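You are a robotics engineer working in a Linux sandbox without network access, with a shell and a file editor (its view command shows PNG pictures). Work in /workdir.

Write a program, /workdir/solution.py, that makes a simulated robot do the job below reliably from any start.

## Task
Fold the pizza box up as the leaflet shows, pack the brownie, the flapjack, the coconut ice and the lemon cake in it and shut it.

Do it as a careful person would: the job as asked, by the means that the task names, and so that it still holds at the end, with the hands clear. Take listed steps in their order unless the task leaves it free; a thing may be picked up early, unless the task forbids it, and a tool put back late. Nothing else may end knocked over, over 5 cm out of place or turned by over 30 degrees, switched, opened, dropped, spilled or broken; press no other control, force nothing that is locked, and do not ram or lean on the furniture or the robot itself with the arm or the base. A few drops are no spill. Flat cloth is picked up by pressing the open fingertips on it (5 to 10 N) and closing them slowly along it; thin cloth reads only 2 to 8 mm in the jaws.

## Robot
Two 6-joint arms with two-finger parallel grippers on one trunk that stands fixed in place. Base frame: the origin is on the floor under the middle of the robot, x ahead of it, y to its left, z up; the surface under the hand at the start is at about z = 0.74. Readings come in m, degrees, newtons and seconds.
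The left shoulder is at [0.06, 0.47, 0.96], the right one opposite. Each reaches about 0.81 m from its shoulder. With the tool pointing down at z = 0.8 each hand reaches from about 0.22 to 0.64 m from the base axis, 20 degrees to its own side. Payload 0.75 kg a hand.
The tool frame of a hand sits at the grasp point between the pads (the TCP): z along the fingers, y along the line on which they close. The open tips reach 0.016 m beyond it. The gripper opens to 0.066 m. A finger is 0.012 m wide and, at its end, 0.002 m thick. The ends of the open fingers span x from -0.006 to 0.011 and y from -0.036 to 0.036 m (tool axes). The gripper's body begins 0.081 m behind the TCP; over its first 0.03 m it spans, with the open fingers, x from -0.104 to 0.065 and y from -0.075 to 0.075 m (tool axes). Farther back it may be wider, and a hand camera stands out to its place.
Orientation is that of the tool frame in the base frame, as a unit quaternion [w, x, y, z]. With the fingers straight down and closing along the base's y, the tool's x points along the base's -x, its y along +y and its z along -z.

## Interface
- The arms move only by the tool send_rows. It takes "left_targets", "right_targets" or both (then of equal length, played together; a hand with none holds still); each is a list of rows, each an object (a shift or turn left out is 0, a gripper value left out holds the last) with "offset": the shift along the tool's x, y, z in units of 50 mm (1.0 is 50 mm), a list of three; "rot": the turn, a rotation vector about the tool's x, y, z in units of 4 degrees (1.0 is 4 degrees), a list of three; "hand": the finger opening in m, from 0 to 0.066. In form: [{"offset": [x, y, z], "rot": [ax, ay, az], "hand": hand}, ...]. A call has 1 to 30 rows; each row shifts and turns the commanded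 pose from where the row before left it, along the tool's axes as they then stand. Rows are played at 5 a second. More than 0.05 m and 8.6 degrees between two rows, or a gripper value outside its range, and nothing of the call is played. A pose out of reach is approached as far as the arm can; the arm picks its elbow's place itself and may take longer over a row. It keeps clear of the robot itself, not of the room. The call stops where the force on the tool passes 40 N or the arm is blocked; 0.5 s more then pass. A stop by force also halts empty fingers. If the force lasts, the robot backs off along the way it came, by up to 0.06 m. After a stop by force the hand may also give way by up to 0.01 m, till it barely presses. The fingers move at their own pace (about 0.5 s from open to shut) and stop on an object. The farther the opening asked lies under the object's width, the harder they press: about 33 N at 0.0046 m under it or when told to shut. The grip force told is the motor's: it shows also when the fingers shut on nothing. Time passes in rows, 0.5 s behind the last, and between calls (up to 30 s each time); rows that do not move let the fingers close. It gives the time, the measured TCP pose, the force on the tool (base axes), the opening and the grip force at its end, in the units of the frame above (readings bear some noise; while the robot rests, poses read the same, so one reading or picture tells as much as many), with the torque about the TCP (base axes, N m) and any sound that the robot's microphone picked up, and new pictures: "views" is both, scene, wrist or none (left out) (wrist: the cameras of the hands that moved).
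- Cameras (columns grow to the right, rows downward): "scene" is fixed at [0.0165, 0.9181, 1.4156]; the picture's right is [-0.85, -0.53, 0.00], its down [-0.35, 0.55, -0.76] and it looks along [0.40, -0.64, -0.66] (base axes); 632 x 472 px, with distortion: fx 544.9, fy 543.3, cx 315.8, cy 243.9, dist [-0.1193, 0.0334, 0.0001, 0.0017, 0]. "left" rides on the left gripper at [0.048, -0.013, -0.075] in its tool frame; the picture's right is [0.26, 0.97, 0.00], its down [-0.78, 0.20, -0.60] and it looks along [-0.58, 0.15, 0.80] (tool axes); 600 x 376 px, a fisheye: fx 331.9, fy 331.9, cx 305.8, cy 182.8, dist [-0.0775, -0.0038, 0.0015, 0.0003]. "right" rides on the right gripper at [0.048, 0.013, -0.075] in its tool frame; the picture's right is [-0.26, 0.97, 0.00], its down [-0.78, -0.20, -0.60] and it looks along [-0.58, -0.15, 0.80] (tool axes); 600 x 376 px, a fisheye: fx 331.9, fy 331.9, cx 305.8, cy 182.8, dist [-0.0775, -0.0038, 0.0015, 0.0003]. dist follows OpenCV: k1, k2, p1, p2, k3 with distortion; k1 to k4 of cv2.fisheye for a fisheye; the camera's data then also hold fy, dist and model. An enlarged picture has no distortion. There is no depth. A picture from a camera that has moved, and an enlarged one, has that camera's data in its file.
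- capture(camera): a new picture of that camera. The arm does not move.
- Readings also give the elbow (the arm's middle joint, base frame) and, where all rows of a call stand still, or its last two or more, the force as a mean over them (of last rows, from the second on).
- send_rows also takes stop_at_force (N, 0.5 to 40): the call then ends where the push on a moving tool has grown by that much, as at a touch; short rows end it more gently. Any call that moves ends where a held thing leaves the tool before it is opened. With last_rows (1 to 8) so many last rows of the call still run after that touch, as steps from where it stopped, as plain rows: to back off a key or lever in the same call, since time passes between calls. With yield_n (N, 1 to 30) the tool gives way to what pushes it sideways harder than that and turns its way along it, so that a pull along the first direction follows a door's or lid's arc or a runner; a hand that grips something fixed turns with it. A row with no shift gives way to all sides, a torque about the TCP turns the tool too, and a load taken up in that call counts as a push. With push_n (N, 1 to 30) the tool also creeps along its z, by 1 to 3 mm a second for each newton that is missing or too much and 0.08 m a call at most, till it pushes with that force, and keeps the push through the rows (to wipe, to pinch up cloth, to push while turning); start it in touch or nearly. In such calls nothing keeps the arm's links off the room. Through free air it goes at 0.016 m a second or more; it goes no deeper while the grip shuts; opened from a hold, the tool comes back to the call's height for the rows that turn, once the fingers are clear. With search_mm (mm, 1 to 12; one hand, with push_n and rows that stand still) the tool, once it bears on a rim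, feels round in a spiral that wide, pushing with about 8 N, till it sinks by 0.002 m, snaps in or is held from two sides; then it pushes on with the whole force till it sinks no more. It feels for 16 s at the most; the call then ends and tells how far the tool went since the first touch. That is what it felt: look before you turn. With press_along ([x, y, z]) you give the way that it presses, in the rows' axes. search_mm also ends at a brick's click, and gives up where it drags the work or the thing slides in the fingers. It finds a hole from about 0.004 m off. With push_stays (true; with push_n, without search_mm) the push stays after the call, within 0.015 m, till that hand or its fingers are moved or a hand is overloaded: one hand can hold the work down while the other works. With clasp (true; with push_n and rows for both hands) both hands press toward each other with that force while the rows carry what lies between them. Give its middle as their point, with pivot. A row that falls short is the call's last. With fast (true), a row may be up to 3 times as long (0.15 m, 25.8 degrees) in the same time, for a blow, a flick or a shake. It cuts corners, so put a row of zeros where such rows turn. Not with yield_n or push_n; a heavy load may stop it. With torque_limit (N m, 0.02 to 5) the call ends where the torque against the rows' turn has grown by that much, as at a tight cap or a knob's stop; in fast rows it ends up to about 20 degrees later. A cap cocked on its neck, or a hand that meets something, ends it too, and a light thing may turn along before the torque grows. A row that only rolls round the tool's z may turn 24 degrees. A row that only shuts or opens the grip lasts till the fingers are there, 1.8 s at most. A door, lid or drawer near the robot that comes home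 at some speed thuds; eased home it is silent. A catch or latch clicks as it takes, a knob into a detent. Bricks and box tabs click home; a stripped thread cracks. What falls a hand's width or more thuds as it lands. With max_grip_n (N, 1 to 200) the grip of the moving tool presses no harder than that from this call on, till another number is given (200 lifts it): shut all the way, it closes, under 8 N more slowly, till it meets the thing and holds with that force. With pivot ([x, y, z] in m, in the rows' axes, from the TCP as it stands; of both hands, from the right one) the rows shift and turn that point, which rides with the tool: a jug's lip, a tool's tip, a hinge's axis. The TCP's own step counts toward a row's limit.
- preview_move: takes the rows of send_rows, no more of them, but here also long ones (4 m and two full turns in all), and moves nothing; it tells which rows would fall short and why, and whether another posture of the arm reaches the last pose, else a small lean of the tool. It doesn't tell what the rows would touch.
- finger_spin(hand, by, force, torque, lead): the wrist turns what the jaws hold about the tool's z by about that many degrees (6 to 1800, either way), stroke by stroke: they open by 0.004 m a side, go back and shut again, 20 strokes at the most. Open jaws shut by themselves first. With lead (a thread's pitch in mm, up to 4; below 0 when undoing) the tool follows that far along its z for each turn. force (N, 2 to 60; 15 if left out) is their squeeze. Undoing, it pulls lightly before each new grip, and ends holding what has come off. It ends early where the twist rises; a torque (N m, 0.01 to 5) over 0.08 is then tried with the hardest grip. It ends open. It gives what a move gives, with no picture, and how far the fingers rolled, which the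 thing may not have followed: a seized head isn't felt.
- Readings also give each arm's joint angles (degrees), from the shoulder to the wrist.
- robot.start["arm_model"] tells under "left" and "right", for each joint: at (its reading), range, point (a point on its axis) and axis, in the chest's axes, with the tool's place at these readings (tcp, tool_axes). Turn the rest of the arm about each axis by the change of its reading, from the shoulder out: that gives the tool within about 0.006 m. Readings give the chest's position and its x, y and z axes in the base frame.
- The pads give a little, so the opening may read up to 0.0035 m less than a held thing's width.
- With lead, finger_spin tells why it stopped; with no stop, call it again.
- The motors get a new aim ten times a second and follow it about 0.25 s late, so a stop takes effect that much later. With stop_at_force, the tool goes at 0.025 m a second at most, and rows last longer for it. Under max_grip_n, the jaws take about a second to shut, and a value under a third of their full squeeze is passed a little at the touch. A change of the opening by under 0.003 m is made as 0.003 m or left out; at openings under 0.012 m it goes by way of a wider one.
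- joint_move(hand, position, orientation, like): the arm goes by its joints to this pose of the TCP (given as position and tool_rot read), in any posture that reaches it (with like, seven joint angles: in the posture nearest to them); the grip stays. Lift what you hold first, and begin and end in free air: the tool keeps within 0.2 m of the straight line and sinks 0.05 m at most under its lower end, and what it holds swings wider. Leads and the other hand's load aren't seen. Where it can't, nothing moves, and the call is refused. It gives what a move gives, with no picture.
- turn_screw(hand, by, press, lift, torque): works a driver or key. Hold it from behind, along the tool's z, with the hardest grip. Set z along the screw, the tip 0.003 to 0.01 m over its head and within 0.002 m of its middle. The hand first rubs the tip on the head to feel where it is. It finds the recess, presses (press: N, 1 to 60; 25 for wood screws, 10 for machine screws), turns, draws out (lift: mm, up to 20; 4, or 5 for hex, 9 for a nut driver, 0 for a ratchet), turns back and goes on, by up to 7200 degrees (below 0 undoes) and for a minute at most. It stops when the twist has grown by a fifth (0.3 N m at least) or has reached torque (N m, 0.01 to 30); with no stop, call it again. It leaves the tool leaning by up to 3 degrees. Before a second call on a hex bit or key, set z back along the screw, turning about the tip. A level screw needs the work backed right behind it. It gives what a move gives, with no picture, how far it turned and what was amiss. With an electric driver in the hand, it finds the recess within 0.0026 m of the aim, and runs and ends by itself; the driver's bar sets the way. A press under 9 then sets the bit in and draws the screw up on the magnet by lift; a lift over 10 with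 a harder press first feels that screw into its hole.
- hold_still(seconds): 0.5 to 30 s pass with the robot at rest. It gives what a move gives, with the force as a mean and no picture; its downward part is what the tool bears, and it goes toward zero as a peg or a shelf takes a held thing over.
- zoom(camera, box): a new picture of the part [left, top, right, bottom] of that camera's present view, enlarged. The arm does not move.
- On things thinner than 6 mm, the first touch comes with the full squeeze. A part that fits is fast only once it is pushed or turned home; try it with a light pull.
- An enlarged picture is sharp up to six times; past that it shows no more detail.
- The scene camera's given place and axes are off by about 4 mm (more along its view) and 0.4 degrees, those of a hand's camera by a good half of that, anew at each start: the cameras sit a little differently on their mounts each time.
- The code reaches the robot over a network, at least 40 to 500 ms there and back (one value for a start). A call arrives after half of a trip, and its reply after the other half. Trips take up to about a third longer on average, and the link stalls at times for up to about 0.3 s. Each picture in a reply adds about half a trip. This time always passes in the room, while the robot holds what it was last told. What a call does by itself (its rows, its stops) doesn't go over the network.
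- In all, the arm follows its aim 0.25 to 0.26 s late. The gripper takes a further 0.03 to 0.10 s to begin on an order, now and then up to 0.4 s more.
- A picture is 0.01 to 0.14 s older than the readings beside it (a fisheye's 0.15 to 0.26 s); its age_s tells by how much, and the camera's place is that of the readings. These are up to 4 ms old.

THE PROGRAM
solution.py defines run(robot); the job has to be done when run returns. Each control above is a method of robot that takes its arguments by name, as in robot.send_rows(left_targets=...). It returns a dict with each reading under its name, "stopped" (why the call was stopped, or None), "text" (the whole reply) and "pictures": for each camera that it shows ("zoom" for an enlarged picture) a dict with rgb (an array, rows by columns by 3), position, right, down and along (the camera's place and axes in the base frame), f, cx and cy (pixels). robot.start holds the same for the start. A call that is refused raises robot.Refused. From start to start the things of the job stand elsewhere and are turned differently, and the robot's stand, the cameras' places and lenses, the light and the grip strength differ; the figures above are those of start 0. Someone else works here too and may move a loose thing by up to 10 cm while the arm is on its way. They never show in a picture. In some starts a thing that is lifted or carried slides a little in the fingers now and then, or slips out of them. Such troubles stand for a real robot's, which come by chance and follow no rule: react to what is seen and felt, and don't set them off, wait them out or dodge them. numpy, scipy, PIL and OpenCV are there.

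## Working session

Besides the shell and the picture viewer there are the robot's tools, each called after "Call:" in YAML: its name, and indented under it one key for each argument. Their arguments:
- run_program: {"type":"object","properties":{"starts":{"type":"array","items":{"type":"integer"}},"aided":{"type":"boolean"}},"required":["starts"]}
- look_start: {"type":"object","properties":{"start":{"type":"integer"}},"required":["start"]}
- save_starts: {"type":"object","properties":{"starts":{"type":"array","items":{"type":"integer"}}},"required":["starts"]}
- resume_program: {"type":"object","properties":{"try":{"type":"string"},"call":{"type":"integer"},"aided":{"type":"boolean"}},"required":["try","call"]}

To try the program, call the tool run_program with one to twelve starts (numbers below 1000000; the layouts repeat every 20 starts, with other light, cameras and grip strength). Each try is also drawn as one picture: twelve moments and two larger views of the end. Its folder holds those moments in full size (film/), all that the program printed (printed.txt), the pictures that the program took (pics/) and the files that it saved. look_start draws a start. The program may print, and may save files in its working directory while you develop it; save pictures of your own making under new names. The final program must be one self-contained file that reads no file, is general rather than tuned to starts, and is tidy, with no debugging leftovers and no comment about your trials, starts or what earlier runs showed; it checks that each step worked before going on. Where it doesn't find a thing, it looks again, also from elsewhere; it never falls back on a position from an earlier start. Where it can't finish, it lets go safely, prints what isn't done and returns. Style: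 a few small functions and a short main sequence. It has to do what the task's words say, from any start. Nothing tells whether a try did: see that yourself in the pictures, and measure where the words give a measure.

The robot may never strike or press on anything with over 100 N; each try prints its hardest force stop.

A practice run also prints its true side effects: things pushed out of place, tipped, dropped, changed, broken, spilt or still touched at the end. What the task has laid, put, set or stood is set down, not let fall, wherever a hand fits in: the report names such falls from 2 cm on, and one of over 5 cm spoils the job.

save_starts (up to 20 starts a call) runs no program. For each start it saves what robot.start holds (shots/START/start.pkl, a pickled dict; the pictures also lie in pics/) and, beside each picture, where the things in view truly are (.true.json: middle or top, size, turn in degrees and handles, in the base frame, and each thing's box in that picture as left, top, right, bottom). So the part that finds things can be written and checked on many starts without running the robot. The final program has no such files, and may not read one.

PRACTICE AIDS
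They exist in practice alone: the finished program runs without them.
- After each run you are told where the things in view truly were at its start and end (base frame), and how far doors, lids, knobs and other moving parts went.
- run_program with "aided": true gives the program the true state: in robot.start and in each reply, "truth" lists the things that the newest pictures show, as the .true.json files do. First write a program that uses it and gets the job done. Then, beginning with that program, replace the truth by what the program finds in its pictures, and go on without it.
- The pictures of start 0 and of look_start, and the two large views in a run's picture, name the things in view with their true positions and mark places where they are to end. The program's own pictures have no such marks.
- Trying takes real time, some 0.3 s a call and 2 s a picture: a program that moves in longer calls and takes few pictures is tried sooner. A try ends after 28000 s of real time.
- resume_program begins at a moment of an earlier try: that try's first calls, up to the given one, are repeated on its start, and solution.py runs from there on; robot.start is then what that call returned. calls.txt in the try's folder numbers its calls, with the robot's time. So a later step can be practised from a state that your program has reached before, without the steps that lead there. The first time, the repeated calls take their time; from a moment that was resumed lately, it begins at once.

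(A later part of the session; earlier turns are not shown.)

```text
truly, at the start (base frame, m): pizza box middle [0.421, 0.142, 0.741], turned 13.0 degrees; brownie middle [0.452, -0.242, 0.759], turned 157.0 degrees; pizza box inside top [0.421, 0.144, 0.743], turned 13.0 degrees; flapjack middle [0.531, -0.275, 0.759], turned 158.0 degrees; coconut ice middle [0.49, -0.15, 0.759], turned 161.0 degrees; lemon cake middle [0.57, -0.183, 0.759], turned 157.0 degrees; pizza box left side middle [0.312, 0.116, 0.741], turned to 0.0 degrees (shut 90.0, open 0.0); pizza box left front ear middle [0.339, 0.002, 0.741], turned to -0.0 degrees (shut 90.0, open 0.0); pizza box front wall middle [0.448, 0.028, 0.741], turned to -0.0 degrees (shut 90.0, open 0.0); pizza box left back ear middle [0.286, 0.23, 0.741], turned to 0.0 degrees (shut 90.0, open 0.0); pizza box wall top middle [0.454, 0.0, 0.741], turned to -0.0 degrees (shut 90.0, open 0.0); pizza box inner wall middle [0.461, -0.028, 0.741], turned to 0.0 degrees (shut 90.0, open 0.0); pizza box back wall middle [0.395, 0.256, 0.741], turned to -0.0 degrees (shut 90.0, open 0.0); pizza box right side middle [0.531, 0.167, 0.741], turned to 0.0 degrees (shut 90.0, open 0.0); pizza box right front ear middle [0.557, 0.053, 0.741], turned to -0.0 degrees (shut 90.0, open 0.0); pizza box right back ear middle [0.504, 0.281, 0.741], turned to 0.0 degrees (shut 90.0, open 0.0)
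truly, at the end (base frame, m): pizza box middle [0.346, 0.013, 0.741], turned -1.0 degrees; pizza box inside top [0.346, 0.014, 0.743], turned -1.0 degrees; square cake slab middle [0.511, -0.212, 0.744], turned 157.0 degrees; pizza box wall top middle [0.345, -0.076, 0.793], turned to 76.1 degrees (shut 90.0, open 0.0); pizza box front wall middle [0.345, -0.079, 0.767], turned to 89.7 degrees (shut 90.0, open 0.0); pizza box inner wall middle [0.345, -0.073, 0.769], turned to 104.2 degrees (shut 90.0, open 0.0); pizza box back wall middle [0.347, 0.105, 0.767], turned to 87.7 degrees (shut 90.0, open 0.0)
truly, parts that move: pizza box left side turns from 90 (shut) to 0 (open) degrees: 0 at the start, 0 to 140.7 on the way, 89.6 at the end; pizza box left front ear turns from 90 (shut) to 0 (open) degrees: -0 at the start, -12.6 to 142.6 on the way, 89.6 at the end; pizza box front wall turns from 90 (shut) to 0 (open) degrees: -0 at the start, -0.7 to 94.7 on the way, 89.7 at the end; pizza box left back ear turns from 90 (shut) to 0 (open) degrees: 0 at the start, -12.6 to 163.3 on the way, 90.2 at the end; pizza box wall top turns from 90 (shut) to 0 (open) degrees: -0 at the start, -0.3 to 80.7 on the way, 76.1 at the end; pizza box inner wall turns from 90 (shut) to 0 (open) degrees: 0 at the start, -0.2 to 149.2 on the way, 104.2 at the end; pizza box back wall turns from 90 (shut) to 0 (open) degrees: -0 at the start, -0.5 to 90.7 on the way, 87.7 at the end; pizza box right side turns from 90 (shut) to 0 (open) degrees: 0 at the start, 0 to 136.1 on the way, 89.7 at the end

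start 329: the program ran to its end; ended at 1586 s after 997 calls; force stops 0; side effects: none; picture: runs/088_start329/film.png
truly, at the start (base frame, m): pizza box middle [0.35, 0.13, 0.741], turned -1.0 degrees; brownie middle [0.331, -0.233, 0.759], turned 129.0 degrees; pizza box inside top [0.35, 0.132, 0.743], turned -1.0 degrees; flapjack middle [0.385, -0.299, 0.759], turned 130.0 degrees; coconut ice middle [0.408, -0.169, 0.759], turned 133.0 degrees; lemon cake middle [0.463, -0.236, 0.759], turned 130.0 degrees; square cake slab middle [0.397, -0.234, 0.744], turned 129.0 degrees; pizza box front wall middle [0.347, 0.013, 0.741], turned to -0.0 degrees (shut 90.0, open 0.0); pizza box wall top middle [0.346, -0.016, 0.741], turned to -0.0 degrees (shut 90.0, open 0.0); pizza box left side middle [0.238, 0.133, 0.741], turned to 0.0 degrees (shut 90.0, open 0.0); pizza box left front ear middle [0.235, 0.015, 0.741], turned to -0.0 degrees (shut 90.0, open 0.0); pizza box inner wall middle [0.346, -0.045, 0.741], turned to 0.0 degrees (shut 90.0, open 0.0); pizza box right side middle [0.462, 0.127, 0.741], turned to 0.0 degrees (shut 90.0, open 0.0); pizza box right front ear middle [0.459, 0.01, 0.741], turned to -0.0 degrees (shut 90.0, open 0.0); pizza box back wall middle [0.352, 0.247, 0.741], turned to -0.0 degrees (shut 90.0, open 0.0); pizza box left back ear middle [0.24, 0.249, 0.741], turned to 0.0 degrees (shut 90.0, open 0.0)
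truly, at the end (base frame, m): pizza box middle [0.314, 0.043, 0.741], turned -1.0 degrees; pizza box inside top [0.314, 0.045, 0.743], turned -1.0 degrees; square cake slab middle [0.397, -0.234, 0.744], turned 129.0 degrees; feeding bottle middle [0.44, -0.68, 0.793], turned -90.0 degrees; pizza box back wall middle [0.315, 0.136, 0.767], turned to 87.7 degrees (shut 90.0, open 0.0); pizza box wall top middle [0.313, -0.045, 0.793], turned to 76.5 degrees (shut 90.0, open 0.0); pizza box front wall middle [0.313, -0.048, 0.767], turned to 89.6 degrees (shut 90.0, open 0.0); pizza box inner wall middle [0.313, -0.041, 0.769], turned to 102.5 degrees (shut 90.0, open 0.0); pizza box lid middle [0.314, 0.05, 0.789], turned to 94.5 degrees (shut 90.0, open 0.0); feeding bottle middle [0.44, -0.77, 0.793], turned -110.0 degrees
truly, parts that move: pizza box front wall turns from 90 (shut) to 0 (open) degrees: -0 at the start, -0.8 to 90.5 on the way, 89.6 at the end; pizza box wall top turns from 90 (shut) to 0 (open) degrees: -0 at the start, -0.2 to 80.3 on the way, 76.5 at the end; pizza box left side turns from 90 (shut) to 0 (open) degrees: 0 at the start, 0 to 138.1 on the way, 89.7 at the end; pizza box left front ear turns from 90 (shut) to 0 (open) degrees: -0 at the start, -7.2 to 140.4 on the way, 89.6 at the end; pizza box inner wall turns from 90 (shut) to 0 (open) degrees: 0 at the start, -0.7 to 145.1 on the way, 102.5 at the end; pizza box right side turns from 90 (shut) to 0 (open) degrees: 0 at the start, 0 to 137.9 on the way, 89.6 at the end; pizza box right front ear turns from 90 (shut) to 0 (open) degrees: -0 at the start, -6.9 to 140.4 on the way, 89.6 at the end; pizza box back wall turns from 90 (shut) to 0 (open) degrees: -0 at the start,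 -0.9 to 90.7 on the way, 87.7 at the end

start 331: the program ran to its end; ended at 1702 s after 1003 calls; force stops 1, the hardest at 42 N; side effects: none; picture: runs/088_start331/film.png
truly, at the start (base frame, m): pizza box middle [0.268, 0.173, 0.741], turned 6.0 degrees; brownie middle [0.41, -0.233, 0.759], turned -35.0 degrees; pizza box inside top [0.268, 0.174, 0.743], turned 6.0 degrees; flapjack middle [0.34, -0.184, 0.759], turned -34.0 degrees; coconut ice middle [0.353, -0.315, 0.759], turned -31.0 degrees; lemon cake middle [0.283, -0.266, 0.759], turned -35.0 degrees; pizza box right front ear middle [0.391, 0.067, 0.741], turned to -0.0 degrees (shut 90.0, open 0.0); pizza box front wall middle [0.279, 0.056, 0.741], turned to -0.0 degrees (shut 90.0, open 0.0); pizza box wall top middle [0.282, 0.027, 0.741], turned to -0.0 degrees (shut 90.0, open 0.0); pizza box inner wall middle [0.285, -0.001, 0.741], turned to -0.0 degrees (shut 90.0, open 0.0); pizza box right side middle [0.38, 0.184, 0.741], turned to 0.0 degrees (shut 90.0, open 0.0); square cake slab middle [0.347, -0.25, 0.744], turned -35.0 degrees; pizza box left front ear middle [0.168, 0.045, 0.741], turned to -0.0 degrees (shut 90.0, open 0.0); pizza box left side middle [0.156, 0.162, 0.741], turned to 0.0 degrees (shut 90.0, open 0.0); leaflet middle [0.645, 0.146, 0.873], turned -86.0 degrees; pizza box right back ear middle [0.368, 0.3, 0.741], turned to 0.0 degrees (shut 90.0, open 0.0)
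truly, at the end (base frame, m): pizza box middle [0.339, 0.042, 0.741], turned -9.0 degrees; brownie middle [0.367, 0.014, 0.754], turned -99.0 degrees; pizza box inside top [0.339, 0.044, 0.743], turned -9.0 degrees; flapjack middle [0.375, 0.07, 0.754], turned -99.0 degrees; coconut ice middle [0.301, 0.017, 0.754], turned -99.0 degrees; lemon cake middle [0.31, 0.08, 0.754], turned -99.0 degrees; square cake slab middle [0.346, -0.25, 0.744], turned -35.0 degrees; pizza box left back ear middle [0.295, 0.138, 0.767], turned to 89.8 degrees (shut 90.0, open 0.0); pizza box back wall middle [0.353, 0.134, 0.767], turned to 87.7 degrees (shut 90.0, open 0.0); feeding bottle middle [0.44, -0.73, 0.793], turned -90.0 degrees; pizza box wall top middle [0.325, -0.045, 0.793], turned to 76.2 degrees (shut 90.0, open 0.0); pizza box right back ear middle [0.41, 0.121, 0.767], turned to 89.9 degrees (shut 90.0, open 0.0); pizza box front wall middle [0.325, -0.049, 0.767], turned to 89.7 degrees (shut 90.0, open 0.0); pizza box inner wall middle [0.326, -0.042, 0.769], turned to 103.2 degrees (shut 90.0, open 0.0); pizza box lid flap middle [0.327, -0.037, 0.765], turned to 85.0 degrees (shut 90.0, open 0.0); pizza box lid middle [0.34, 0.049, 0.789], turned to 94.3 degrees (shut 90.0, open 0.0)
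truly, parts that move: pizza box right front ear turns from 90 (shut) to 0 (open) degrees: -0 at the start, -6.4 to 141 on the way, 89.6 at the end; pizza box front wall turns from 90 (shut) to 0 (open) degrees: -0 at the start, -6 to 94.8 on the way, 89.7 at the end; pizza box wall top turns from 90 (shut) to 0 (open) degrees: -0 at the start, -0.2 to 80.4 on the way, 76.2 at the end; pizza box inner wall turns from 90 (shut) to 0 (open) degrees: -0 at the start, -0.3 to 148.1 on the way, 103.2 at the end; pizza box right side turns from 90 (shut) to 0 (open) degrees: 0 at the start, 0 to 137.7 on the way, 89.6 at the end; pizza box left front ear turns from 90 (shut) to 0 (open) degrees: -0 at the start, -3.1 to 141.6 on the way, 89.6 at the end; pizza box left side turns from 90 (shut) to 0 (open) degrees: 0 at the start, 0 to 132.9 on the way, 89.6 at the end; pizza box right back ear turns from 90 (shut) to 0 (open) degrees: 0 at the start, -6.4 to 163.4 on the way, 89.9 at the end

start 333: the program ran to its end; ended at 1836 s after 1003 calls; force stops 0; side effects: none; picture: runs/088_start333/film.png
truly, at the start (base frame, m): pizza box middle [0.369, 0.204, 0.741], turned -5.0 degrees; brownie middle [0.419, -0.168, 0.759], turned -9.0 degrees; pizza box inside top [0.369, 0.206, 0.743], turned -5.0 degrees; flapjack middle [0.334, -0.155, 0.759], turned -8.0 degrees; coconut ice middle [0.403, -0.267, 0.759], turned -6.0 degrees; lemon cake middle [0.318, -0.253, 0.759], turned -9.0 degrees; square cake slab middle [0.369, -0.211, 0.744], turned -9.0 degrees; pizza box left front ear middle [0.247, 0.097, 0.741], turned to -0.0 degrees (shut 90.0, open 0.0); pizza box front wall middle [0.359, 0.087, 0.741], turned to -0.0 degrees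 (shut 90.0, open 0.0); pizza box wall top middle [0.357, 0.058, 0.741], turned to -0.0 degrees (shut 90.0, open 0.0); pizza box inner wall middle [0.354, 0.03, 0.741], turned to 0.0 degrees (shut 90.0, open 0.0); pizza box left side middle [0.257, 0.214, 0.741], turned to 0.0 degrees (shut 90.0, open 0.0); pizza box right front ear middle [0.471, 0.077, 0.741], turned to -0.0 degrees (shut 90.0, open 0.0); pizza box right side middle [0.481, 0.194, 0.741], turned to 0.0 degrees (shut 90.0, open 0.0); pizza box left back ear middle [0.268, 0.33, 0.741], turned to 0.0 degrees (shut 90.0, open 0.0); pizza box back wall middle [0.379, 0.321, 0.741], turned to -0.0 degrees (shut 90.0, open 0.0)
truly, at the end (base frame, m): pizza box middle [0.341, 0.04, 0.741], turned -9.0 degrees; pizza box inside top [0.342, 0.042, 0.743], turned -9.0 degrees; square cake slab middle [0.369, -0.211, 0.744], turned -9.0 degrees; pizza box back wall middle [0.356, 0.131, 0.767], turned to 87.7 degrees (shut 90.0, open 0.0); feeding bottle middle [0.49, -0.68, 0.793], turned -90.0 degrees; pizza box wall top middle [0.327, -0.047, 0.793], turned to 74.3 degrees (shut 90.0, open 0.0); pizza box front wall middle [0.326, -0.051, 0.767], turned to 89.8 degrees (shut 90.0, open 0.0); pizza box inner wall middle [0.327, -0.044, 0.769], turned to 105.9 degrees (shut 90.0, open 0.0); pizza box lid middle [0.342, 0.047, 0.79], turned to 94.2 degrees (shut 90.0, open 0.0); pizza box left lid wing middle [0.261, 0.058, 0.77], turned to 90.5 degrees (shut 90.0, open 0.0); pizza box left side middle [0.256, 0.054, 0.767], turned to 89.5 degrees (shut 90.0, open 0.0); leaflet middle [0.67, 0.287, 0.873], turned -84.0 degrees
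truly, parts that move: pizza box left front ear turns from 90 (shut) to 0 (open) degrees: -0 at the start, -2.2 to 141.7 on the way, 89.6 at the end; pizza box front wall turns from 90 (shut) to 0 (open) degrees: -0 at the start, -1.5 to 91 on the way, 89.8 at the end; pizza box wall top turns from 90 (shut) to 0 (open) degrees: -0 at the start, -0.2 to 80 on the way, 74.3 at the end; pizza box inner wall turns from 90 (shut) to 0 (open) degrees: 0 at the start, -0.4 to 155.3 on the way, 105.9 at the end; pizza box left side turns from 90 (shut) to 0 (open) degrees: 0 at the start, 0 to 134.3 on the way, 89.5 at the end; pizza box right front ear turns from 90 (shut) to 0 (open) degrees: -0 at the start, -5.6 to 141.4 on the way, 89.6 at the end; pizza box right side turns from 90 (shut) to 0 (open) degrees: 0 at the start, 0 to 137.3 on the way, 89.5 at the end; pizza box left back ear turns from 90 (shut) to 0 (open) degrees: 0 at the start, -0.9 to 163.4 on the way, 89.5 at the end

start 337: the program ran to its end; ended at 1490 s after 990 calls; force stops 1, the hardest at 43 N; side effects: none; picture: runs/088_start337/film.png
truly, at the start (base frame, m): pizza box middle [0.356, 0.141, 0.741], turned 31.0 degrees; brownie middle [0.446, -0.279, 0.759], turned -128.0 degrees; pizza box inside top [0.355, 0.142, 0.743], turned 31.0 degrees; flapjack middle [0.499, -0.211, 0.759], turned -127.0 degrees; coconut ice middle [0.367, -0.218, 0.759], turned -125.0 degrees; lemon cake middle [0.42, -0.15, 0.759], turned -128.0 degrees; square cake slab middle [0.433, -0.214, 0.744], turned -128.0 degrees; pizza box left side middle [0.259, 0.083, 0.741], turned to 0.0 degrees (shut 90.0, open 0.0); pizza box left front ear middle [0.32, -0.018, 0.741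], turned to -0.0 degrees (shut 90.0, open 0.0); pizza box front wall middle [0.416, 0.04, 0.741], turned to -0.0 degrees (shut 90.0, open 0.0); pizza box wall top middle [0.43, 0.015, 0.741], turned to -0.0 degrees (shut 90.0, open 0.0); pizza box left back ear middle [0.2, 0.183, 0.741], turned to 0.0 degrees (shut 90.0, open 0.0); pizza box inner wall middle [0.445, -0.009, 0.741], turned to -0.0 degrees (shut 90.0, open 0.0); pizza box back wall middle [0.296, 0.241, 0.741], turned to -0.0 degrees (shut 90.0, open 0.0); pizza box right side middle [0.452, 0.198, 0.741], turned to 0.0 degrees (shut 90.0, open 0.0); pizza box right front ear middle [0.512, 0.097, 0.741], turned to -0.0 degrees (shut 90.0, open 0.0)
truly, at the end (base frame, m): pizza box middle [0.314, 0.047, 0.741], turned -1.0 degrees; brownie middle [0.281, 0.025, 0.754], turned 180.0 degrees; pizza box inside top [0.314, 0.049, 0.743], turned -1.0 degrees; flapjack middle [0.346, 0.019, 0.754], turned 180.0 degrees; coconut ice middle [0.439, -0.23, 0.759], turned -123.0 degrees; lemon cake middle [0.42, -0.15, 0.759], turned -128.0 degrees; pizza box lid flap middle [0.317, 0.317, 0.899], turned to 51.1 degrees (shut 90.0, open 0.0); pizza box left lid wing middle [0.236, 0.239, 0.844], turned to 94.4 degrees (shut 90.0, open 0.0); pizza box lid middle [0.316, 0.248, 0.826], turned to -0.6 degrees (shut 90.0, open 0.0); pizza box right lid wing middle [0.398, 0.237, 0.844], turned to 90.8 degrees (shut 90.0, open 0.0); square cake slab middle [0.433, -0.214, 0.744], turned -128.0 degrees; pizza box back wall middle [0.316, 0.159, 0.757], turned to 38.1 degrees (shut 90.0, open 0.0); feeding bottle middle [0.44, -0.68, 0.793], turned -90.0 degrees; pizza box left back ear middle [0.257, 0.133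, 0.768], turned to 96.5 degrees (shut 90.0, open 0.0); pizza box right back ear middle [0.374, 0.131, 0.767], turned to 96.6 degrees (shut 90.0, open 0.0); pizza box wall top middle [0.313, -0.041, 0.793], turned to 78.5 degrees (shut 90.0, open 0.0)
truly, parts that move: pizza box left side turns from 90 (shut) to 0 (open) degrees: 0 at the start, 0 to 134.1 on the way, 88.6 at the end; pizza box left front ear turns from 90 (shut) to 0 (open) degrees: -0 at the start, -3.4 to 141.7 on the way, 89.6 at the end; pizza box front wall turns from 90 (shut) to 0 (open) degrees: -0 at the start, -2.6 to 93.2 on the way, 89.6 at the end; pizza box wall top turns from 90 (shut) to 0 (open) degrees: -0 at the start, -0.2 to 81.4 on the way, 78.5 at the end; pizza box left back ear turns from 90 (shut) to 0 (open) degrees: 0 at the start, -5.6 to 162.8 on the way, 96.5 at the end; pizza box inner wall turns from 90 (shut) to 0 (open) degrees: -0 at the start, -0.4 to 154.6 on the way, 100.5 at the end; pizza box back wall turns from 90 (shut) to 0 (open) degrees: -0 at the start, -0.8 to 38.4 on the way, 38.1 at the end; pizza box right side turns from 90 (shut) to 0 (open) degrees: 0 at the start, 0 to 133.9 on the way, 89.1 at the end

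start 325: the program ran to its end; ended at 1473 s after 948 calls; force stops 0; side effects: none; picture: runs/088_start325/film.png
truly, at the start (base frame, m): pizza box middle [0.361, 0.29, 0.741], turned -7.0 degrees; brownie middle [0.432, -0.156, 0.759], turned -169.0 degrees; pizza box inside top [0.362, 0.291, 0.743], turned -7.0 degrees; flapjack middle [0.516, -0.14, 0.759], turned -168.0 degrees; coconut ice middle [0.412, -0.058, 0.759], turned -165.0 degrees; lemon cake middle [0.497, -0.041, 0.759], turned -169.0 degrees; square cake slab middle [0.464, -0.099, 0.744], turned -169.0 degrees; pizza box front wall middle [0.348, 0.173, 0.741], turned to -0.0 degrees (shut 90.0, open 0.0); pizza box wall top middle [0.344, 0.145, 0.741], turned to -0.0 degrees (shut 90.0, open 0.0); pizza box inner wall middle [0.341, 0.116, 0.741], turned to 0.0 degrees (shut 90.0, open 0.0); pizza box left front ear middle [0.236, 0.186, 0.741], turned to -0.0 degrees (shut 90.0, open 0.0); pizza box left side middle [0.25, 0.303, 0.741], turned to 0.0 degrees (shut 90.0, open 0.0); pizza box right front ear middle [0.459, 0.16, 0.741], turned to -0.0 degrees (shut 90.0, open 0.0); pizza box right side middle [0.473, 0.276, 0.741], turned to 0.0 degrees (shut 90.0, open 0.0); pizza box back wall middle [0.375, 0.406, 0.741], turned to -0.0 degrees (shut 90.0, open 0.0); pizza box left back ear middle [0.264, 0.419, 0.741], turned to 0.0 degrees (shut 90.0, open 0.0)
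truly, at the end (base frame, m): pizza box middle [0.314, 0.118, 0.741], turned -6.0 degrees; brownie middle [0.343, -0.004, 0.751], turned 173.0 degrees; pizza box inside top [0.315, 0.12, 0.743], turned -6.0 degrees; flapjack middle [0.516, -0.14, 0.759], turned -168.0 degrees; coconut ice middle [0.412, -0.058, 0.759], turned -165.0 degrees; lemon cake middle [0.497, -0.041, 0.759], turned -169.0 degrees; pizza box lid flap middle [0.345, 0.392, 0.89], turned to 55.0 degrees (shut 90.0, open 0.0); pizza box left lid wing middle [0.258, 0.322, 0.838], turned to 98.7 degrees (shut 90.0, open 0.0); pizza box lid middle [0.337, 0.321, 0.82], turned to -1.2 degrees (shut 90.0, open 0.0); pizza box right lid wing middle [0.419, 0.304, 0.838], turned to 86.3 degrees (shut 90.0, open 0.0); feeding bottle middle [0.49, -0.58, 0.793], turned -90.0 degrees; pizza box left back ear middle [0.266, 0.209, 0.767], turned to 96.5 degrees (shut 90.0, open 0.0); pizza box back wall middle [0.327, 0.23, 0.756], turned to 35.5 degrees (shut 90.0, open 0.0); pizza box right back ear middle [0.382, 0.196, 0.768], turned to 96.8 degrees (shut 90.0, open 0.0); feeding bottle middle [0.49, -0.67, 0.793], turned -110.0 degrees; pizza box left side middle [0.228, 0.128, 0.767], turned to 89.1 degrees (shut 90.0, open 0.0)
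truly, parts that move: pizza box front wall turns from 90 (shut) to 0 (open) degrees: -0 at the start, -0.9 to 90.5 on the way, 89.6 at the end; pizza box wall top turns from 90 (shut) to 0 (open) degrees: -0 at the start, -0.2 to 79.7 on the way, 77 at the end; pizza box inner wall turns from 90 (shut) to 0 (open) degrees: 0 at the start, -0.1 to 146.9 on the way, 102 at the end; pizza box left front ear turns from 90 (shut) to 0 (open) degrees: -0 at the start, -6.1 to 140.8 on the way, 89.6 at the end; pizza box left side turns from 90 (shut) to 0 (open) degrees: 0 at the start, 0 to 137.6 on the way, 89.1 at the end; pizza box right front ear turns from 90 (shut) to 0 (open) degrees: -0 at the start, -1.7 to 141 on the way, 89.6 at the end; pizza box right side turns from 90 (shut) to 0 (open) degrees: 0 at the start, 0 to 134.2 on the way, 88.8 at the end; pizza box back wall turns from 90 (shut) to 0 (open) degrees: -0 at the start, -1.5 to 38.5 on the way, 35.5 at the end
```

```bash
cd /workdir; for n in 319 130 118 242 337 325; do echo "#$n"; sed -n '/--- pack/,$p' runs/088_start$n/log.txt | grep -E "match|cake |TROUBLE|MOVED|STOP|Error|File|REFUS" | cut -c1-170 | head -42; done
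```

```text
#319
  match brow full 0.51 436,-84,19,63
  cake brow seen 924 436,-84,19,63 e9,-4,3
  MOVED brownie [0.377, 0.075, 0.821] [0.375, 0.074, 0.754] -31.0 0
  match brow full 0.55 384,72,14,58
  cake brow seen 937 384,72,14,58 e9,-2,0
  match flap full 0.7 393,-159,19,63
  cake flap seen 951 393,-159,19,63 e8,-4,1
  MOVED flapjack [0.321, 0.109, 0.816] [0.32, 0.109, 0.754] -31.0 1
  match flap full 0.56 329,108,14,58
  cake flap seen 965 329,108,14,58 e8,-1,0
  match coco full 0.76 520,-131,19,64
  cake coco seen 979 520,-131,19,64 e6,-2,0
  MOVED coconut ice [0.29, 0.057, 0.821] [0.287, 0.054, 0.755] 149.0 1
  match coco full 0.19 293,49,14,58
  match coco ZOOM 0.67 295,52,14,58
  cake coco seen 994 295,52,14,58 e8,-2,0
  match lemo full 0.28 431,-100,19,54
TROUBLE ValueError('operands could not be broadcast together with shapes (4,) (3,) ') Traceback (most recent call last):
  File "solution.py", line 1747, in run
  File "solution.py", line 1563, in pack
  File "solution.py", line 1534, in pack_cake
  File "solution.py", line 851, in persist
  File "solution.py", line 1518, in step
  File "solution.py", line 1630, in <lambda>
  File "solution.py", line 1709, in _
  File "solution.py", line 1478, in take
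  File "solution.py", line 1630, in <lambda>
  File "solution.py", line 1681, in _
  File "solution.py", line 1447, in spot
    cake, match = max((cake, match), find(view.enlarged(middle)), key=lambda found: found[1])
  File "solution.py", line 1631, in <lambda>
  File "solution.py", line 1690, in _
  File "solution.py", line 462, in enlarged
  File "solution.py", line 454, in project
ValueError: operands could not be broadcast together with shapes (4,) (3,) 
#130
  match brow full 0.48 376,-149,19,18
  cake brow seen 893 376,-149,19,18 e4,-2,0
  TROUBLE injected drop 0.4
  MOVED brownie [0.354, -0.053, 0.813] [0.361, -0.067, 0.764] -176.0 90
  match brow full 0.41 371,-56,11,78
  match brow ZOOM 0.46 372,-57,11,76
  cake brow seen 908 372,-57,11,76 e11,10,-18
  match brow full 0.28 399,-89,11,48
TROUBLE ValueError('operands could not be broadcast together with shapes (4,) (3,) ') Traceback (most recent call last):
  File "solution.py", line 1747, in run
  File "solution.py", line 1563, in pack
  File "solution.py", line 1534, in pack_cake
  File "solution.py", line 851, in persist
  File "solution.py", line 1518, in step
  File "solution.py", line 1630, in <lambda>
  File "solution.py", line 1709, in _
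  File "solution.py", line 1478, in take
  File "solution.py", line 1630, in <lambda>
  File "solution.py", line 1681, in _
  File "solution.py", line 1447, in spot
    cake, match = max((cake, match), find(view.enlarged(middle)), key=lambda found: found[1])
  File "solution.py", line 1631, in <lambda>
  File "solution.py", line 1690, in _
  File "solution.py", line 462, in enlarged
  File "solution.py", line 454, in project
ValueError: operands could not be broadcast together with shapes (4,) (3,) 
#118
  match brow full 0.49 498,-299,19,62
  cake brow seen 849 498,-299,19,62 e-1,0,-2
  MOVED brownie [0.329, -0.012, 0.82] [0.329, -0.015, 0.756] 180.0 1
  match brow full 0.37 328,-15,14,88
  match brow ZOOM 0.39 328,-15,14,88
  cake brow seen 862 328,-15,14,88 e-1,0,-2
  match flap full 0.72 536,-221,19,66
  cake flap seen 874 536,-221,19,66 e-1,1,1
  MOVED flapjack [0.394, -0.007, 0.822] [0.392, -0.007, 0.757] -90.0 0
  match flap full 0.54 391,-6,14,88
  cake flap seen 888 391,-6,14,88 e-1,0,-2
  MOVED coconut ice [0.41, -0.255, 0.759] [0.452, -0.259, 0.759] -112.0 0
  MOVED coconut ice [0.452, -0.259, 0.759] [0.499, -0.263, 0.759] -113.0 0
  match coco full 0.01 500,-265,19,68
TROUBLE ValueError('operands could not be broadcast together with shapes (4,) (3,) ') Traceback (most recent call last):
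  File "solution.py", line 1747, in run
  File "solution.py", line 1563, in pack
  File "solution.py", line 1534, in pack_cake
  File "solution.py", line 851, in persist
  File "solution.py", line 1518, in step
  File "solution.py", line 1630, in <lambda>
  File "solution.py", line 1709, in _
  File "solution.py", line 1478, in take
  File "solution.py", line 1630, in <lambda>
  File "solution.py", line 1681, in _
  File "solution.py", line 1447, in spot
    cake, match = max((cake, match), find(view.enlarged(middle)), key=lambda found: found[1])
  File "solution.py", line 1631, in <lambda>
  File "solution.py", line 1690, in _
  File "solution.py", line 462, in enlarged
  File "solution.py", line 454, in project
ValueError: operands could not be broadcast together with shapes (4,) (3,) 
#242
  match brow full 0.6 357,-100,19,57
  cake brow seen 852 357,-100,19,57 e6,-8,-1
  MOVED brownie [0.343, 0.1, 0.822] [0.342, 0.101, 0.757] -179.0 1
  match brow full 0.56 351,94,14,88
  cake brow seen 863 351,94,14,88 e9,-7,-2
TROUBLE Trouble('the brownie is not in the box') 
#337
  match brow full 0.54 450,-287,19,54
  cake brow seen 929 450,-287,19,54 e4,-8,2
  MOVED brownie [0.281, 0.026, 0.815] [0.281, 0.025, 0.754] 180.0 0
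  match brow full 0.46 282,21,14,88
  cake brow seen 943 282,21,14,88 e1,-4,-2
  match flap full 0.71 501,-216,19,52
  cake flap seen 958 501,-216,19,52 e2,-5,0
  MOVED flapjack [0.346, 0.02, 0.814] [0.346, 0.019, 0.754] 180.0 0
  match flap full 0.58 347,15,14,88
  cake flap seen 972 347,15,14,88 e1,-4,-2
  MOVED coconut ice [0.367, -0.218, 0.759] [0.394, -0.222, 0.759] -125.0 0
  MOVED coconut ice [0.394, -0.222, 0.759] [0.439, -0.23, 0.759] -123.0 0
  match coco full 0.1 441,-235,19,58
TROUBLE ValueError('operands could not be broadcast together with shapes (4,) (3,) ') Traceback (most recent call last):
  File "solution.py", line 1747, in run
  File "solution.py", line 1563, in pack
  File "solution.py", line 1534, in pack_cake
  File "solution.py", line 851, in persist
  File "solution.py", line 1518, in step
  File "solution.py", line 1630, in <lambda>
  File "solution.py", line 1709, in _
  File "solution.py", line 1478, in take
  File "solution.py", line 1630, in <lambda>
  File "solution.py", line 1681, in _
  File "solution.py", line 1447, in spot
    cake, match = max((cake, match), find(view.enlarged(middle)), key=lambda found: found[1])
  File "solution.py", line 1631, in <lambda>
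  File "solution.py", line 1690, in _
  File "solution.py", line 462, in enlarged
  File "solution.py", line 454, in project
ValueError: operands could not be broadcast together with shapes (4,) (3,) 
#325
  match brow full 0.6 434,-162,19,12
  cake brow seen 904 434,-162,19,12 e2,-6,1
  MOVED brownie [0.328, 0.058, 0.805] [0.329, 0.062, 0.751] -172.0 0
  match brow full 0.51 335,56,14,8
  cake brow seen 916 335,56,14,8 e6,-6,0
  MOVED brownie [0.329, 0.062, 0.751] [0.343, -0.002, 0.751] 172.0 0
  match brow full 0.01 236,126,11,2
TROUBLE ValueError('operands could not be broadcast together with shapes (4,) (3,) ') Traceback (most recent call last):
  File "solution.py", line 1747, in run
  File "solution.py", line 1563, in pack
  File "solution.py", line 1534, in pack_cake
  File "solution.py", line 851, in persist
  File "solution.py", line 1518, in step
  File "solution.py", line 1630, in <lambda>
  File "solution.py", line 1709, in _
  File "solution.py", line 1478, in take
  File "solution.py", line 1630, in <lambda>
  File "solution.py", line 1681, in _
  File "solution.py", line 1447, in spot
    cake, match = max((cake, match), find(view.enlarged(middle)), key=lambda found: found[1])
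  File "solution.py", line 1631, in <lambda>
  File "solution.py", line 1690, in _
  File "solution.py", line 462, in enlarged
  File "solution.py", line 454, in project
ValueError: operands could not be broadcast together with shapes (4,) (3,) 
```

```bash
cd /workdir; sed -n '/--- pack/,$p' runs/088_start242/log.txt | cut -c1-190 | head -90
```

```text
--- pack
  carry 320,62,0
l#833 @459,154,217 e-3,-1,-1 F-5,3,-2 M-2,-1 a2,5 g33.9/0
l#834 @459,154,80 e-2,-2,1 F0,0,0 M3,0 a-1,2 g33.9/0
l#835 @459,154,30 e-2,-1,0 F1,-1,1 M3,1 a1,3 g33.9/0
l#836 @459,154,30 e-2,0,-2 F1,0,3 M-20,7 a1,1 g1.9/33 [363,176,-11]
l#837 @407,62,30 e-1,0,-2 F-4,4,2 M-15,6 a1,3 g1.9/34 [311,69,0]
l#838 @407,62,30 e-1,0,-1 F-2,3,2 M4,-1 a1,3 g21.8/0
l#839 @407,62,80 e0,-1,1 F1,0,-1 M-1,0 a-2,0 g21.8/0
l#840 @320,122,219 e0,-1,3 F2,-3,1 M-2,1 a-2,-1 g65.9/0
l#841 @320,122,219 e0,0,2 F4,-4,0 M4,5 a-1,-1 g65.9/0
  seen 842 [311,69,0] e7,-6,0 n108,0 F=90 T=77 I=102 B=38 fl=51(+5) NS=90 nw=93 nf=90 nb=97 FS=89 fw=90 ff=90 fb=96
  room 13 14 
l#843 @318,123,218 e1,-1,2 F2,-4,1 M3,5 a0,0 g65.9/0
l#844 @318,123,218 e1,-1,2 F3,-3,1 M2,-1 a0,0 g65.9/0
  seen 845 [311,69,0] e7,-6,0 n118,0 F=90 T=77 I=102 B=38 fl=51(+5) NS=90 nw=93 nf=90 nb=97 FS=89 fw=90 ff=90 fb=96
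  room 14 13 ['left',24,0]
l#846 @356,-97,218 e-1,0,0 F-2,6,-1 M7,3 a3,2 g65.9/0
l#847 @356,-98,47 e-1,1,-3 F0,2,1 M4,-1 a3,3 g65.9/0
l#848 @356,-98,47 e-1,-2,-1 F-2,6,0 M-3,-1 a2,4 g65.9/0
l#849 @356,-98,47 e0,-2,2 F2,-7,-1 M0,5 a1,3 g65.9/0
l#850 @356,-98,47 e0,0,1 F2,-7,-1 M8,3 a3,0 g65.9/0
l#851 @356,-98,47 e0,0,1 F2,-6,0 M1,3 a3,0 g65.9/0
  match brow full 0.6 357,-100,19,57
  cake brow seen 852 357,-100,19,57 e6,-8,-1
l#853 @357,-100,47 e-1,2,0 F-2,5,1 M6,-2 a1,1 g65.9/0
l#854 @357,-100,19 e0,1,0 F0,0,1 M-1,3 a0,2 g65.9/0
l#855 @357,-100,19 e2,3,-3 F0,0,2 M2,-1 a2,0 g44.8/2
l#856 @357,-100,19 e2,3,-3 F-1,0,3 M1,0 a2,0 g40.6/4
l#857 @351,94,78 e-1,0,0 F2,-4,-2 M-2,-1 a1,2 g40.6/4
  MOVED brownie [0.343, 0.1, 0.822] [0.342, 0.101, 0.757] -179.0 1
l#858 @351,94,15 e-2,1,-1 F-1,1,0 M6,6 a4,4 g40.6/4
l#859 @351,94,15 e-1,1,-2 F-2,2,1 M1,1 a3,3 g55.7/0
l#860 @351,94,44 e0,-1,1 F0,-1,-2 M-9,-6 a-2,0 g55.7/0
l#861 @351,59,84 e-1,-1,-1 F-2,5,0 M2,-6 a-1,3 g65.6/0
l#862 @351,59,84 e-1,-1,0 F-3,4,0 M-1,-6 a-1,3 g65.6/0
  match brow full 0.56 351,94,14,88
  cake brow seen 863 351,94,14,88 e9,-7,-2
l#864 @350,58,83 e0,-1,0 F-3,5,0 M-4,-4 a0,0 g65.6/0
l#865 @350,58,83 e0,-1,0 F-1,4,0 M-2,-5 a0,0 g65.6/0
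l#866 @350,52,125 e0,0,0 F0,0,-1 M-7,1 a2,1 g65.6/0
TROUBLE Trouble('the brownie is not in the box') 
```

```bash
cd /workdir; sed -n '/--- pack/,$p' runs/088_start325/log.txt | cut -c1-190 | grep -v File | head -70; R=088 S=pack ./sum.sh 144 114 328 329 331 333 | cut -c1-1800
```

```text
--- pack
  carry 300,76,8
l#883 @481,140,217 e-3,-1,-2 F-3,1,0 M3,3 a1,4 g34.0/0
l#884 @481,140,80 e-3,-1,-1 F2,0,1 M2,2 a-1,1 g34.0/0
l#885 @481,140,30 e-4,0,-2 F0,0,1 M4,0 a-1,1 g34.0/0
l#886 @481,140,30 e-5,1,-4 F2,-1,4 M34,8 a2,2 g1.9/33 [384,160,-9]
l#887 @386,88,30 e-2,0,-2 F-3,3,0 M1,6 a2,3 g1.9/34 [293,82,8 tilt1]
l#888 @386,88,30 e-1,1,-2 F-2,3,1 M2,-3 a2,3 g21.8/0 [293,82,8]
l#889 @386,88,80 e0,1,-3 F0,0,-2 M-5,-1 a2,1 g21.8/0
l#890 @292,135,215 e2,-2,-1 F2,-2,1 M0,-1 a-2,0 g65.9/0
l#891 @292,135,215 e1,-1,-2 F2,-2,0 M5,1 a-2,0 g65.9/0
l#892 @292,135,215 e1,-1,-2 F2,-2,1 M3,2 a-2,0 g65.9/0
  seen 893 [293,82,8] e6,-5,0 n108,0 F=90 T=77 I=102 B=38 lid=-1(+4) fl=55(+4) NS=89 nw=99(-6) nf=90 nb=97 FS=89 fw=86(+7) ff=90 fb=97
  room 9 11 
l#894 @291,136,215 e1,-2,-1 F2,-3,1 M-2,-1 a-2,0 g65.9/0
l#895 @291,136,215 e1,-2,-1 F2,-2,0 M-4,0 a-2,0 g65.9/0
l#896 @291,136,215 e1,-1,-1 F2,-2,-1 M-8,2 a-1,0 g65.9/0
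  seen 897 [293,82,8] e5,-5,0 n105,0 F=90 T=77 I=102 B=38 lid=-1(+4) fl=55(+4) NS=89 nw=99(-6) nf=90 nb=97 FS=89 fw=86(+7) ff=90 fb=97
  room 20 11 ['right',24,0]
l#898 @280,410,270 e0,-1,1 F2,-1,1 M-2,-5 a0,0 g65.9/0
r#899 @434,-162,110 e-3,4,2 F-3,-1,-1 M-4,6 a2,3 g65.9/0
r#900 @434,-162,47 e-3,4,1 F-1,1,1 M1,1 a4,1 g65.9/0
r#901 @434,-162,47 e-3,3,0 F-2,0,0 M2,-1 a3,4 g65.9/0
r#902 @434,-162,47 e-1,-1,-1 F-3,-2,1 M0,5 a-1,5 g65.9/0
r#903 @434,-162,47 e0,-1,-1 F-3,-2,0 M-1,4 a0,4 g65.9/0
  match brow full 0.6 434,-162,19,12
  cake brow seen 904 434,-162,19,12 e2,-6,1
r#905 @434,-162,47 e0,0,-1 F-3,-2,1 M4,-4 a2,2 g65.9/0
r#906 @434,-162,19 e0,0,-1 F0,0,1 M-2,5 a3,5 g65.9/0
r#907 @434,-162,19 e1,-1,-2 F0,0,4 M0,-4 a4,3 g44.4/4
r#908 @434,-162,19 e1,-1,-2 F0,0,3 M6,-4 a4,2 g43.7/2
r#909 @335,53,78 e-7,3,1 F-2,-4,0 M8,0 a1,2 g38.9/4 [266,175,2]
r#910 @335,53,78 e0,0,0 F-3,-4,0 M0,-3 a0,2 g38.9/4
  MOVED brownie [0.328, 0.058, 0.805] [0.329, 0.062, 0.751] -172.0 0
r#911 @335,53,15 e1,1,5 F-2,-5,7 M-8,3 a3,1 g39.2/6 [267,178,3]
r#912 @335,53,15 e0,0,5 F-1,-2,1 M5,-2 a1,4 g55.9/0
r#913 @335,53,44 e1,1,1 F0,-1,-2 M2,0 a2,2 g55.9/0
r#914 @339,18,84 e2,3,3 F3,3,-1 M3,-3 a5,-2 g65.9/0
r#915 @339,18,84 e0,2,3 F2,3,-2 M2,-5 a4,2 g65.9/0
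  match brow full 0.51 335,56,14,8
  cake brow seen 916 335,56,14,8 e6,-6,0
r#917 @280,-410,210 e0,3,1 F3,1,2 M3,0 a4,0 g65.9/0 B=36
l#918 @290,136,215 e-1,1,0 F-1,1,0 M4,0 a1,2 g65.9/0
l#919 @290,136,215 e-1,1,0 F-2,3,-1 M-1,1 a0,1 g65.9/0
  UNSEEN 920 [267,178,3] e31,-101,5 n0,125 F=90 T=77 I=102 B=36 lid=-1(+4) fl=55(+4) NS=89 nw=99(-6) nf=90 nb=97 FS=89 fw=86(+7) ff=90 fb=97
l#921 @290,160,240 e-1,1,-1 F2,-3,0 M-2,-5 a0,2 g65.9/0
l#922 @290,160,240 e-1,1,-1 F2,-2,0 M-5,-1 a0,2 g65.9/0
  seen 923 [267,178,3] e8,-5,-1 n101,6 F=90 T=77 I=102 B=36 lid=-1(+4) fl=55 NS=89 nw=99(-6) nf=90 nb=96 FS=89 fw=86(+7) ff=90 fb=97
l#924 @231,271,212 e-1,-1,1 F2,-2,1 M1,4 a0,1 g65.9/0
l#925 @231,271,212 e-2,0,1 F1,-2,0 M1,6 a1,1 g65.9/0
  seen 926 [267,178,3] e7,-3,-1 n118,13 F=90 T=77 I=102 B=36 lid=-1(+4) fl=55 NS=89 nw=99(-6) nf=90 nb=96 FS=89 fw=86(+7) ff=90 fb=97
  carry 320,118,-8
l#927 @361,179,212 e-4,0,0 F-2,2,-1 M-2,-2 a1,-1 g33.7/0
l#928 @361,179,80 e-2,-2,-1 F-1,-1,1 M0,1 a0,2 g33.7/0
l#929 @361,179,30 e-2,-1,-1 F1,0,1 M-1,2 a0,1 g33.7/0
l#930 @361,179,30 e-1,1,-4 F0,0,1 M0,7 a1,2 g1.9/33 [266,179,2]
  MOVED brownie [0.329, 0.062, 0.751] [0.343, -0.002, 0.751] 172.0 0
l#931 @406,106,30 e-3,0,-2 F-3,2,1 M-10,11 a3,4 g1.9/33 [311,121,-8]
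l#932 @406,106,30 e-2,1,-2 F-2,2,0 M3,3 a2,3 g21.8/0 [312,121,-8]
l#933 @406,106,80 e-1,0,-2 F0,0,-2 M0,-1 a0,2 g21.8/0
l#934 @328,177,214 e0,0,2 F3,-2,-1 M-3,0 a0,-1 g65.9/0
l#935 @328,177,214 e-1,1,2 F3,-2,0 M5,3 a-2,-1 g65.9/0
l#936 @328,177,214 e-1,1,2 F3,-2,-1 M1,4 a0,-1 g65.9/0
  seen 937 [312,121,-8] e5,-4,0 n114,16 F=90 T=77 I=102 B=36 lid=-1(+4) fl=55 NS=89 nw=99(-6) nf=90 nb=96 FS=89 fw=86(+7) ff=90 fb=97
  room 20 29 ['right',24,0]
l#938 @280,410,270 e-2,1,0 F2,0,0 M1,1 a-1,-2 g65.9/0
r#939 @335,56,110 e-7,4,2 F-2,-5,0 M0,2 a2,1 g65.9/0
r#940 @335,56,42 e-7,5,3 F0,2,2 M-6,0 a3,2 g65.9/0
r#941 @335,56,42 e-6,3,1 F-2,-1,4 M-5,12 a3,7 g65.9/0
r#942 @335,56,42 e1,1,0 F-3,-3,1 M-3,4 a5,5 g65.9/0 [314,119,-7]

#114
 pack: > [306,50,-1] cake brow seen 955 575,-60,19,74 e2,0,4 MOVED brownie [0.338, 0.026, 0.82] [0.338, 0.026, 0.754] 0.0 0 cake brow seen 969 341,25,14,2 e2,-2,2 cake flap seen 984 494,-32,19,74 e2,-1,2 TROUBLE injected drop 0.2 MOVED flapjack [0.452, -0.002, 0.818] [0.445, -0.002, 0.756] -13.0 12 cake flap seen 997 449,0,11,78 e4,2,1 cake flap seen 1010 459,-4,11,78 e14,-2,1 cake flap seen 1013 457,-4,11,78 e12,-2,1 MOVED flapjack [0.339, 0.071, 0.824] [0.337, 0.074, 0.764] 90.0 28 cake flap seen 1024 342,80,14,24 e5,6,24 cake coco seen 1036 543,-152,19,75 e3,2,1 MOVED coconut ice [0.273, 0.022, 0.82] [0.273, 0.019, 0.757] -1.0 1 cake coco seen 1048 276,17,14,2 e3,-2,2 MOVED lemon cake [0.459, -0.125, 0.759] [0.503, -0.108, 0.759] -18.0 0 cake lemo seen 1061 500,-99,19,69 e-13,6,-4 cake lemo seen 1073 516,-103,19,72 e3,2,-1 cake lemo seen 1076 515,-104,19,74 e2,1,0 MOVED lemon cake [0.273, 0.082, 0.819] [0.27, 0.08, 0.754] 0.0 0 MOVED flapjack [0.337, 0.074, 0.764] [0.344, 0.078, 0.754] 92.0 0 cake lemo seen 1090 271,79,14,2 e3,-1,2 @1094
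 shut_lid: e6,-4,0 B=91 lid=68 MOVED brownie [0.338, 0.035, 0.754] [0.338, 0.023, 0.754] 0.0 0 MOVED coconut ice [0.272, 0.028, 0.754] [0.272, 0.015, 0.754] 0.0 0 lid=94 fl=84 nb=90(+7) FS=90 fb=90(+7) @1139
#144
 pack: > [357,36,-6] cake brow seen 875 529,-267,19,4 e-5,-14,-2 MOVED brownie [0.39, 0.011, 0.822] [0.388, 0.011, 0.756] 174.0 0 cake brow seen 889 387,3,14,82 e-1,-8,-2 cake flap seen 902 614,-258,19,9 e-5,-16,1 cake flap seen 905 614,-255,19,8 e-5,-13,0 MOVED flapjack [0.324, 0.017, 0.821] [0.325, 0.015, 0.758] 173.0 0 cake flap seen 917 325,9,14,82 e-1,-6,0 cake coco seen 930 519,-166,19,9 e-3,-12,-1 MOVED coconut ice [0.396, 0.067, 0.819] [0.395, 0.067, 0.755] 173.0 0 cake coco seen 944 395,58,14,84 e0,-9,1 cake lemo seen 959 602,-150,19,6 e-5,-7,-1 TROUBLE injected drop 0.15 MOVED lemon cake [0.566, -0.107, 0.817] [0.565, -0.107, 0.759] -161.0 0 cake lemo seen 971 564,-117,19,18 e-1,-10,-1 cake lemo seen 980 569,-113,11,15 e4,-6,-4 cake lemo seen 984 560,-113,19,18 e-5,-6,-1 cake lemo seen 987 568,-113,11,16 e3,-6,-2 cake lemo seen 992 560,-114,19,18 e-5,-7,-1 cake lemo seen 1006 567,-112,11,16 e2,-5,-2 cake lemo seen 1009 560,-113,19,18 e-5,-6,-1 cake lemo seen 1013 568,-112,11,15 e3,-5,-4 cake lemo seen 1017 568,-113,11,14 e3,-6,-6 MOVED lemon cake [0.328, 0.07, 0.766] [0.329, 0.072, 0.754] -97.0 0 cake lemo seen 1028 329,70,14,82 e0,-2,0 @1033
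 shut_lid: B=91 lid=69 lid=94 fl=86 nb=90(+8) fb=90(+7) @1079
#328
 pack: > [344,22,-1] cake brow seen 838 456,-244,19,69 e4,-2,2 MOVED brownie [0.31, 0.052, 0.818] [0.311, 0.049, 0.754] 90.0 1 cake brow seen 850 316,46,14,88 e5,-3,-2 cake flap seen 866 533,-275,19,69 e2,0,1 MOVED flapjack [0.308, -0.007, 0.817] [0.31, -0.007, 0.754] 89.0 1 cake flap seen 878 314,-9,14,88 e4,-2,0 cake coco seen 893 495,-151,19,70 e5,-1,0 MOVED coconut ice [0.376, 0.051, 0.817] [0.375, 0.051, 0.754] 180.0 0 cake coco seen 905 381,49,14,88 e5,-2,-2 cake lemo seen 919 575,-184,19,68 e5,-1,0 MOVED lemon cake [0.376, -0.008, 0.817] [0.374, -0.008, 0.754] 179.0 0 cake lemo seen 933 379,-4,14,2 e5,4,2 @937
 shut_lid: B=91 lid=67 MOVED coconut ice [0.376, 0.048, 0.754] [0.378, 0.06, 0.754] -179.0 0 MOVED brownie [0.313, 0.057, 0.754] [0.313, 0.045, 0.754] 90.0 0 lid=94(-9) fl=84(-26) nb=90(+7) fb=90(+7) @983
#329
 pack: > [313,50,0] MOVED brownie [0.331, -0.233, 0.759] [0.361, -0.237, 0.759] 127.0 0 cake brow seen 836 364,-240,19,34 e3,-3,-2 cake brow seen 848 365,-242,19,39 e4,-5,2 MOVED brownie [0.281, 0.084, 0.821] [0.278, 0.085, 0.757] 90.0 1 cake brow seen 862 283,82,14,88 e4,-3,-2 cake flap seen 876 389,-304,19,40 e4,-5,0 MOVED flapjack [0.28, 0.024, 0.822] [0.278, 0.023, 0.756] 90.0 1 cake flap seen 890 283,21,14,88 e5,-3,-2 cake coco seen 906 415,-176,19,44 e7,-7,0 MOVED coconut ice [0.346, 0.083, 0.822] [0.344, 0.085, 0.758] 90.0 1 cake coco seen 920 349,81,14,2 e5,-4,2 cake lemo seen 934 468,-242,19,40 e5,-6,2 MOVED lemon cake [0.344, 0.023, 0.821] [0.344, 0.022, 0.755] 89.0 1 cake lemo seen 948 349,18,14,2 e5,-4,2 @952
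 shut_lid: B=91 lid=69 lid=94(-9) fl=85(-27) nb=90(+7) fb=90(+7) @996
#331
 pack: > [339,47,-8] cake brow seen 848 415,-235,19,57 e5,-2,2 MOVED brownie [0.368, 0.016, 0.82] [0.367, 0.017, 0.755] -98.0 1 cake brow seen 861 367,16,14,82 e-1,-2,0 cake flap seen 875 344,-185,19,57 e4,-1,1 MOVED flapjack [0.378, 0.075, 0.819] [0.376, 0.075, 0.755] -98.0 1 cake flap seen 890 375,74,14,81 e-1,-1,-1 cake coco seen 903 357,-316,19,60 e4,-1,1 MOVED coconut ice [0.303, 0.021, 0.821] [0.302, 0.022, 0.758] -98.0 0 cake coco UNSEEN 917 357,-316,19,60 e55,-338,-22 cake coco seen 920 303,22,14,82 e1,0,0 cake lemo seen 934 286,-266,19,57 e3,0,2 MOVED lemon cake [0.311, 0.083, 0.82] [0.31, 0.084, 0.757] -98.0 0 cake lemo UNSEEN 948 286,-266,19,57 e-25,-351,-25 cake lemo seen 951 310,84,14,82 e-1,-1,0 @955
 shut_lid: B=91 lid=69 fl=53 lid=94 fl=85 fb=90(+7) @1002
#333
 pack: > [340,42,-9] cake brow seen 858 423,-163,19,82 e4,5,2 MOVED brownie [0.312, 0.08, 0.821] [0.314, 0.078, 0.757] -99.0 1 cake brow seen 870 311,79,14,81 e-3,1,0 cake flap seen 884 339,-151,19,82 e5,4,0 MOVED flapjack [0.378, 0.069, 0.819] [0.379, 0.069, 0.757] -99.0 1 cake flap seen 897 376,73,14,81 e-2,4,0 cake coco seen 913 409,-261,19,86 e6,6,2 MOVED coconut ice [0.302, 0.02, 0.821] [0.303, 0.02, 0.757] -99.0 1 cake coco seen 925 302,24,14,82 e-1,4,2 cake lemo seen 939 324,-249,19,82 e6,4,2 MOVED lemon cake [0.368, 0.007, 0.819] [0.368, 0.005, 0.756] -100.0 1 cake lemo seen 952 368,15,14,81 e0,9,1 @956
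 shut_lid: e14,0,0 B=91 lid=68(+4) lid=94(-9) fl=84(-26) nb=90(+8) fb=90(+7) @1002
```

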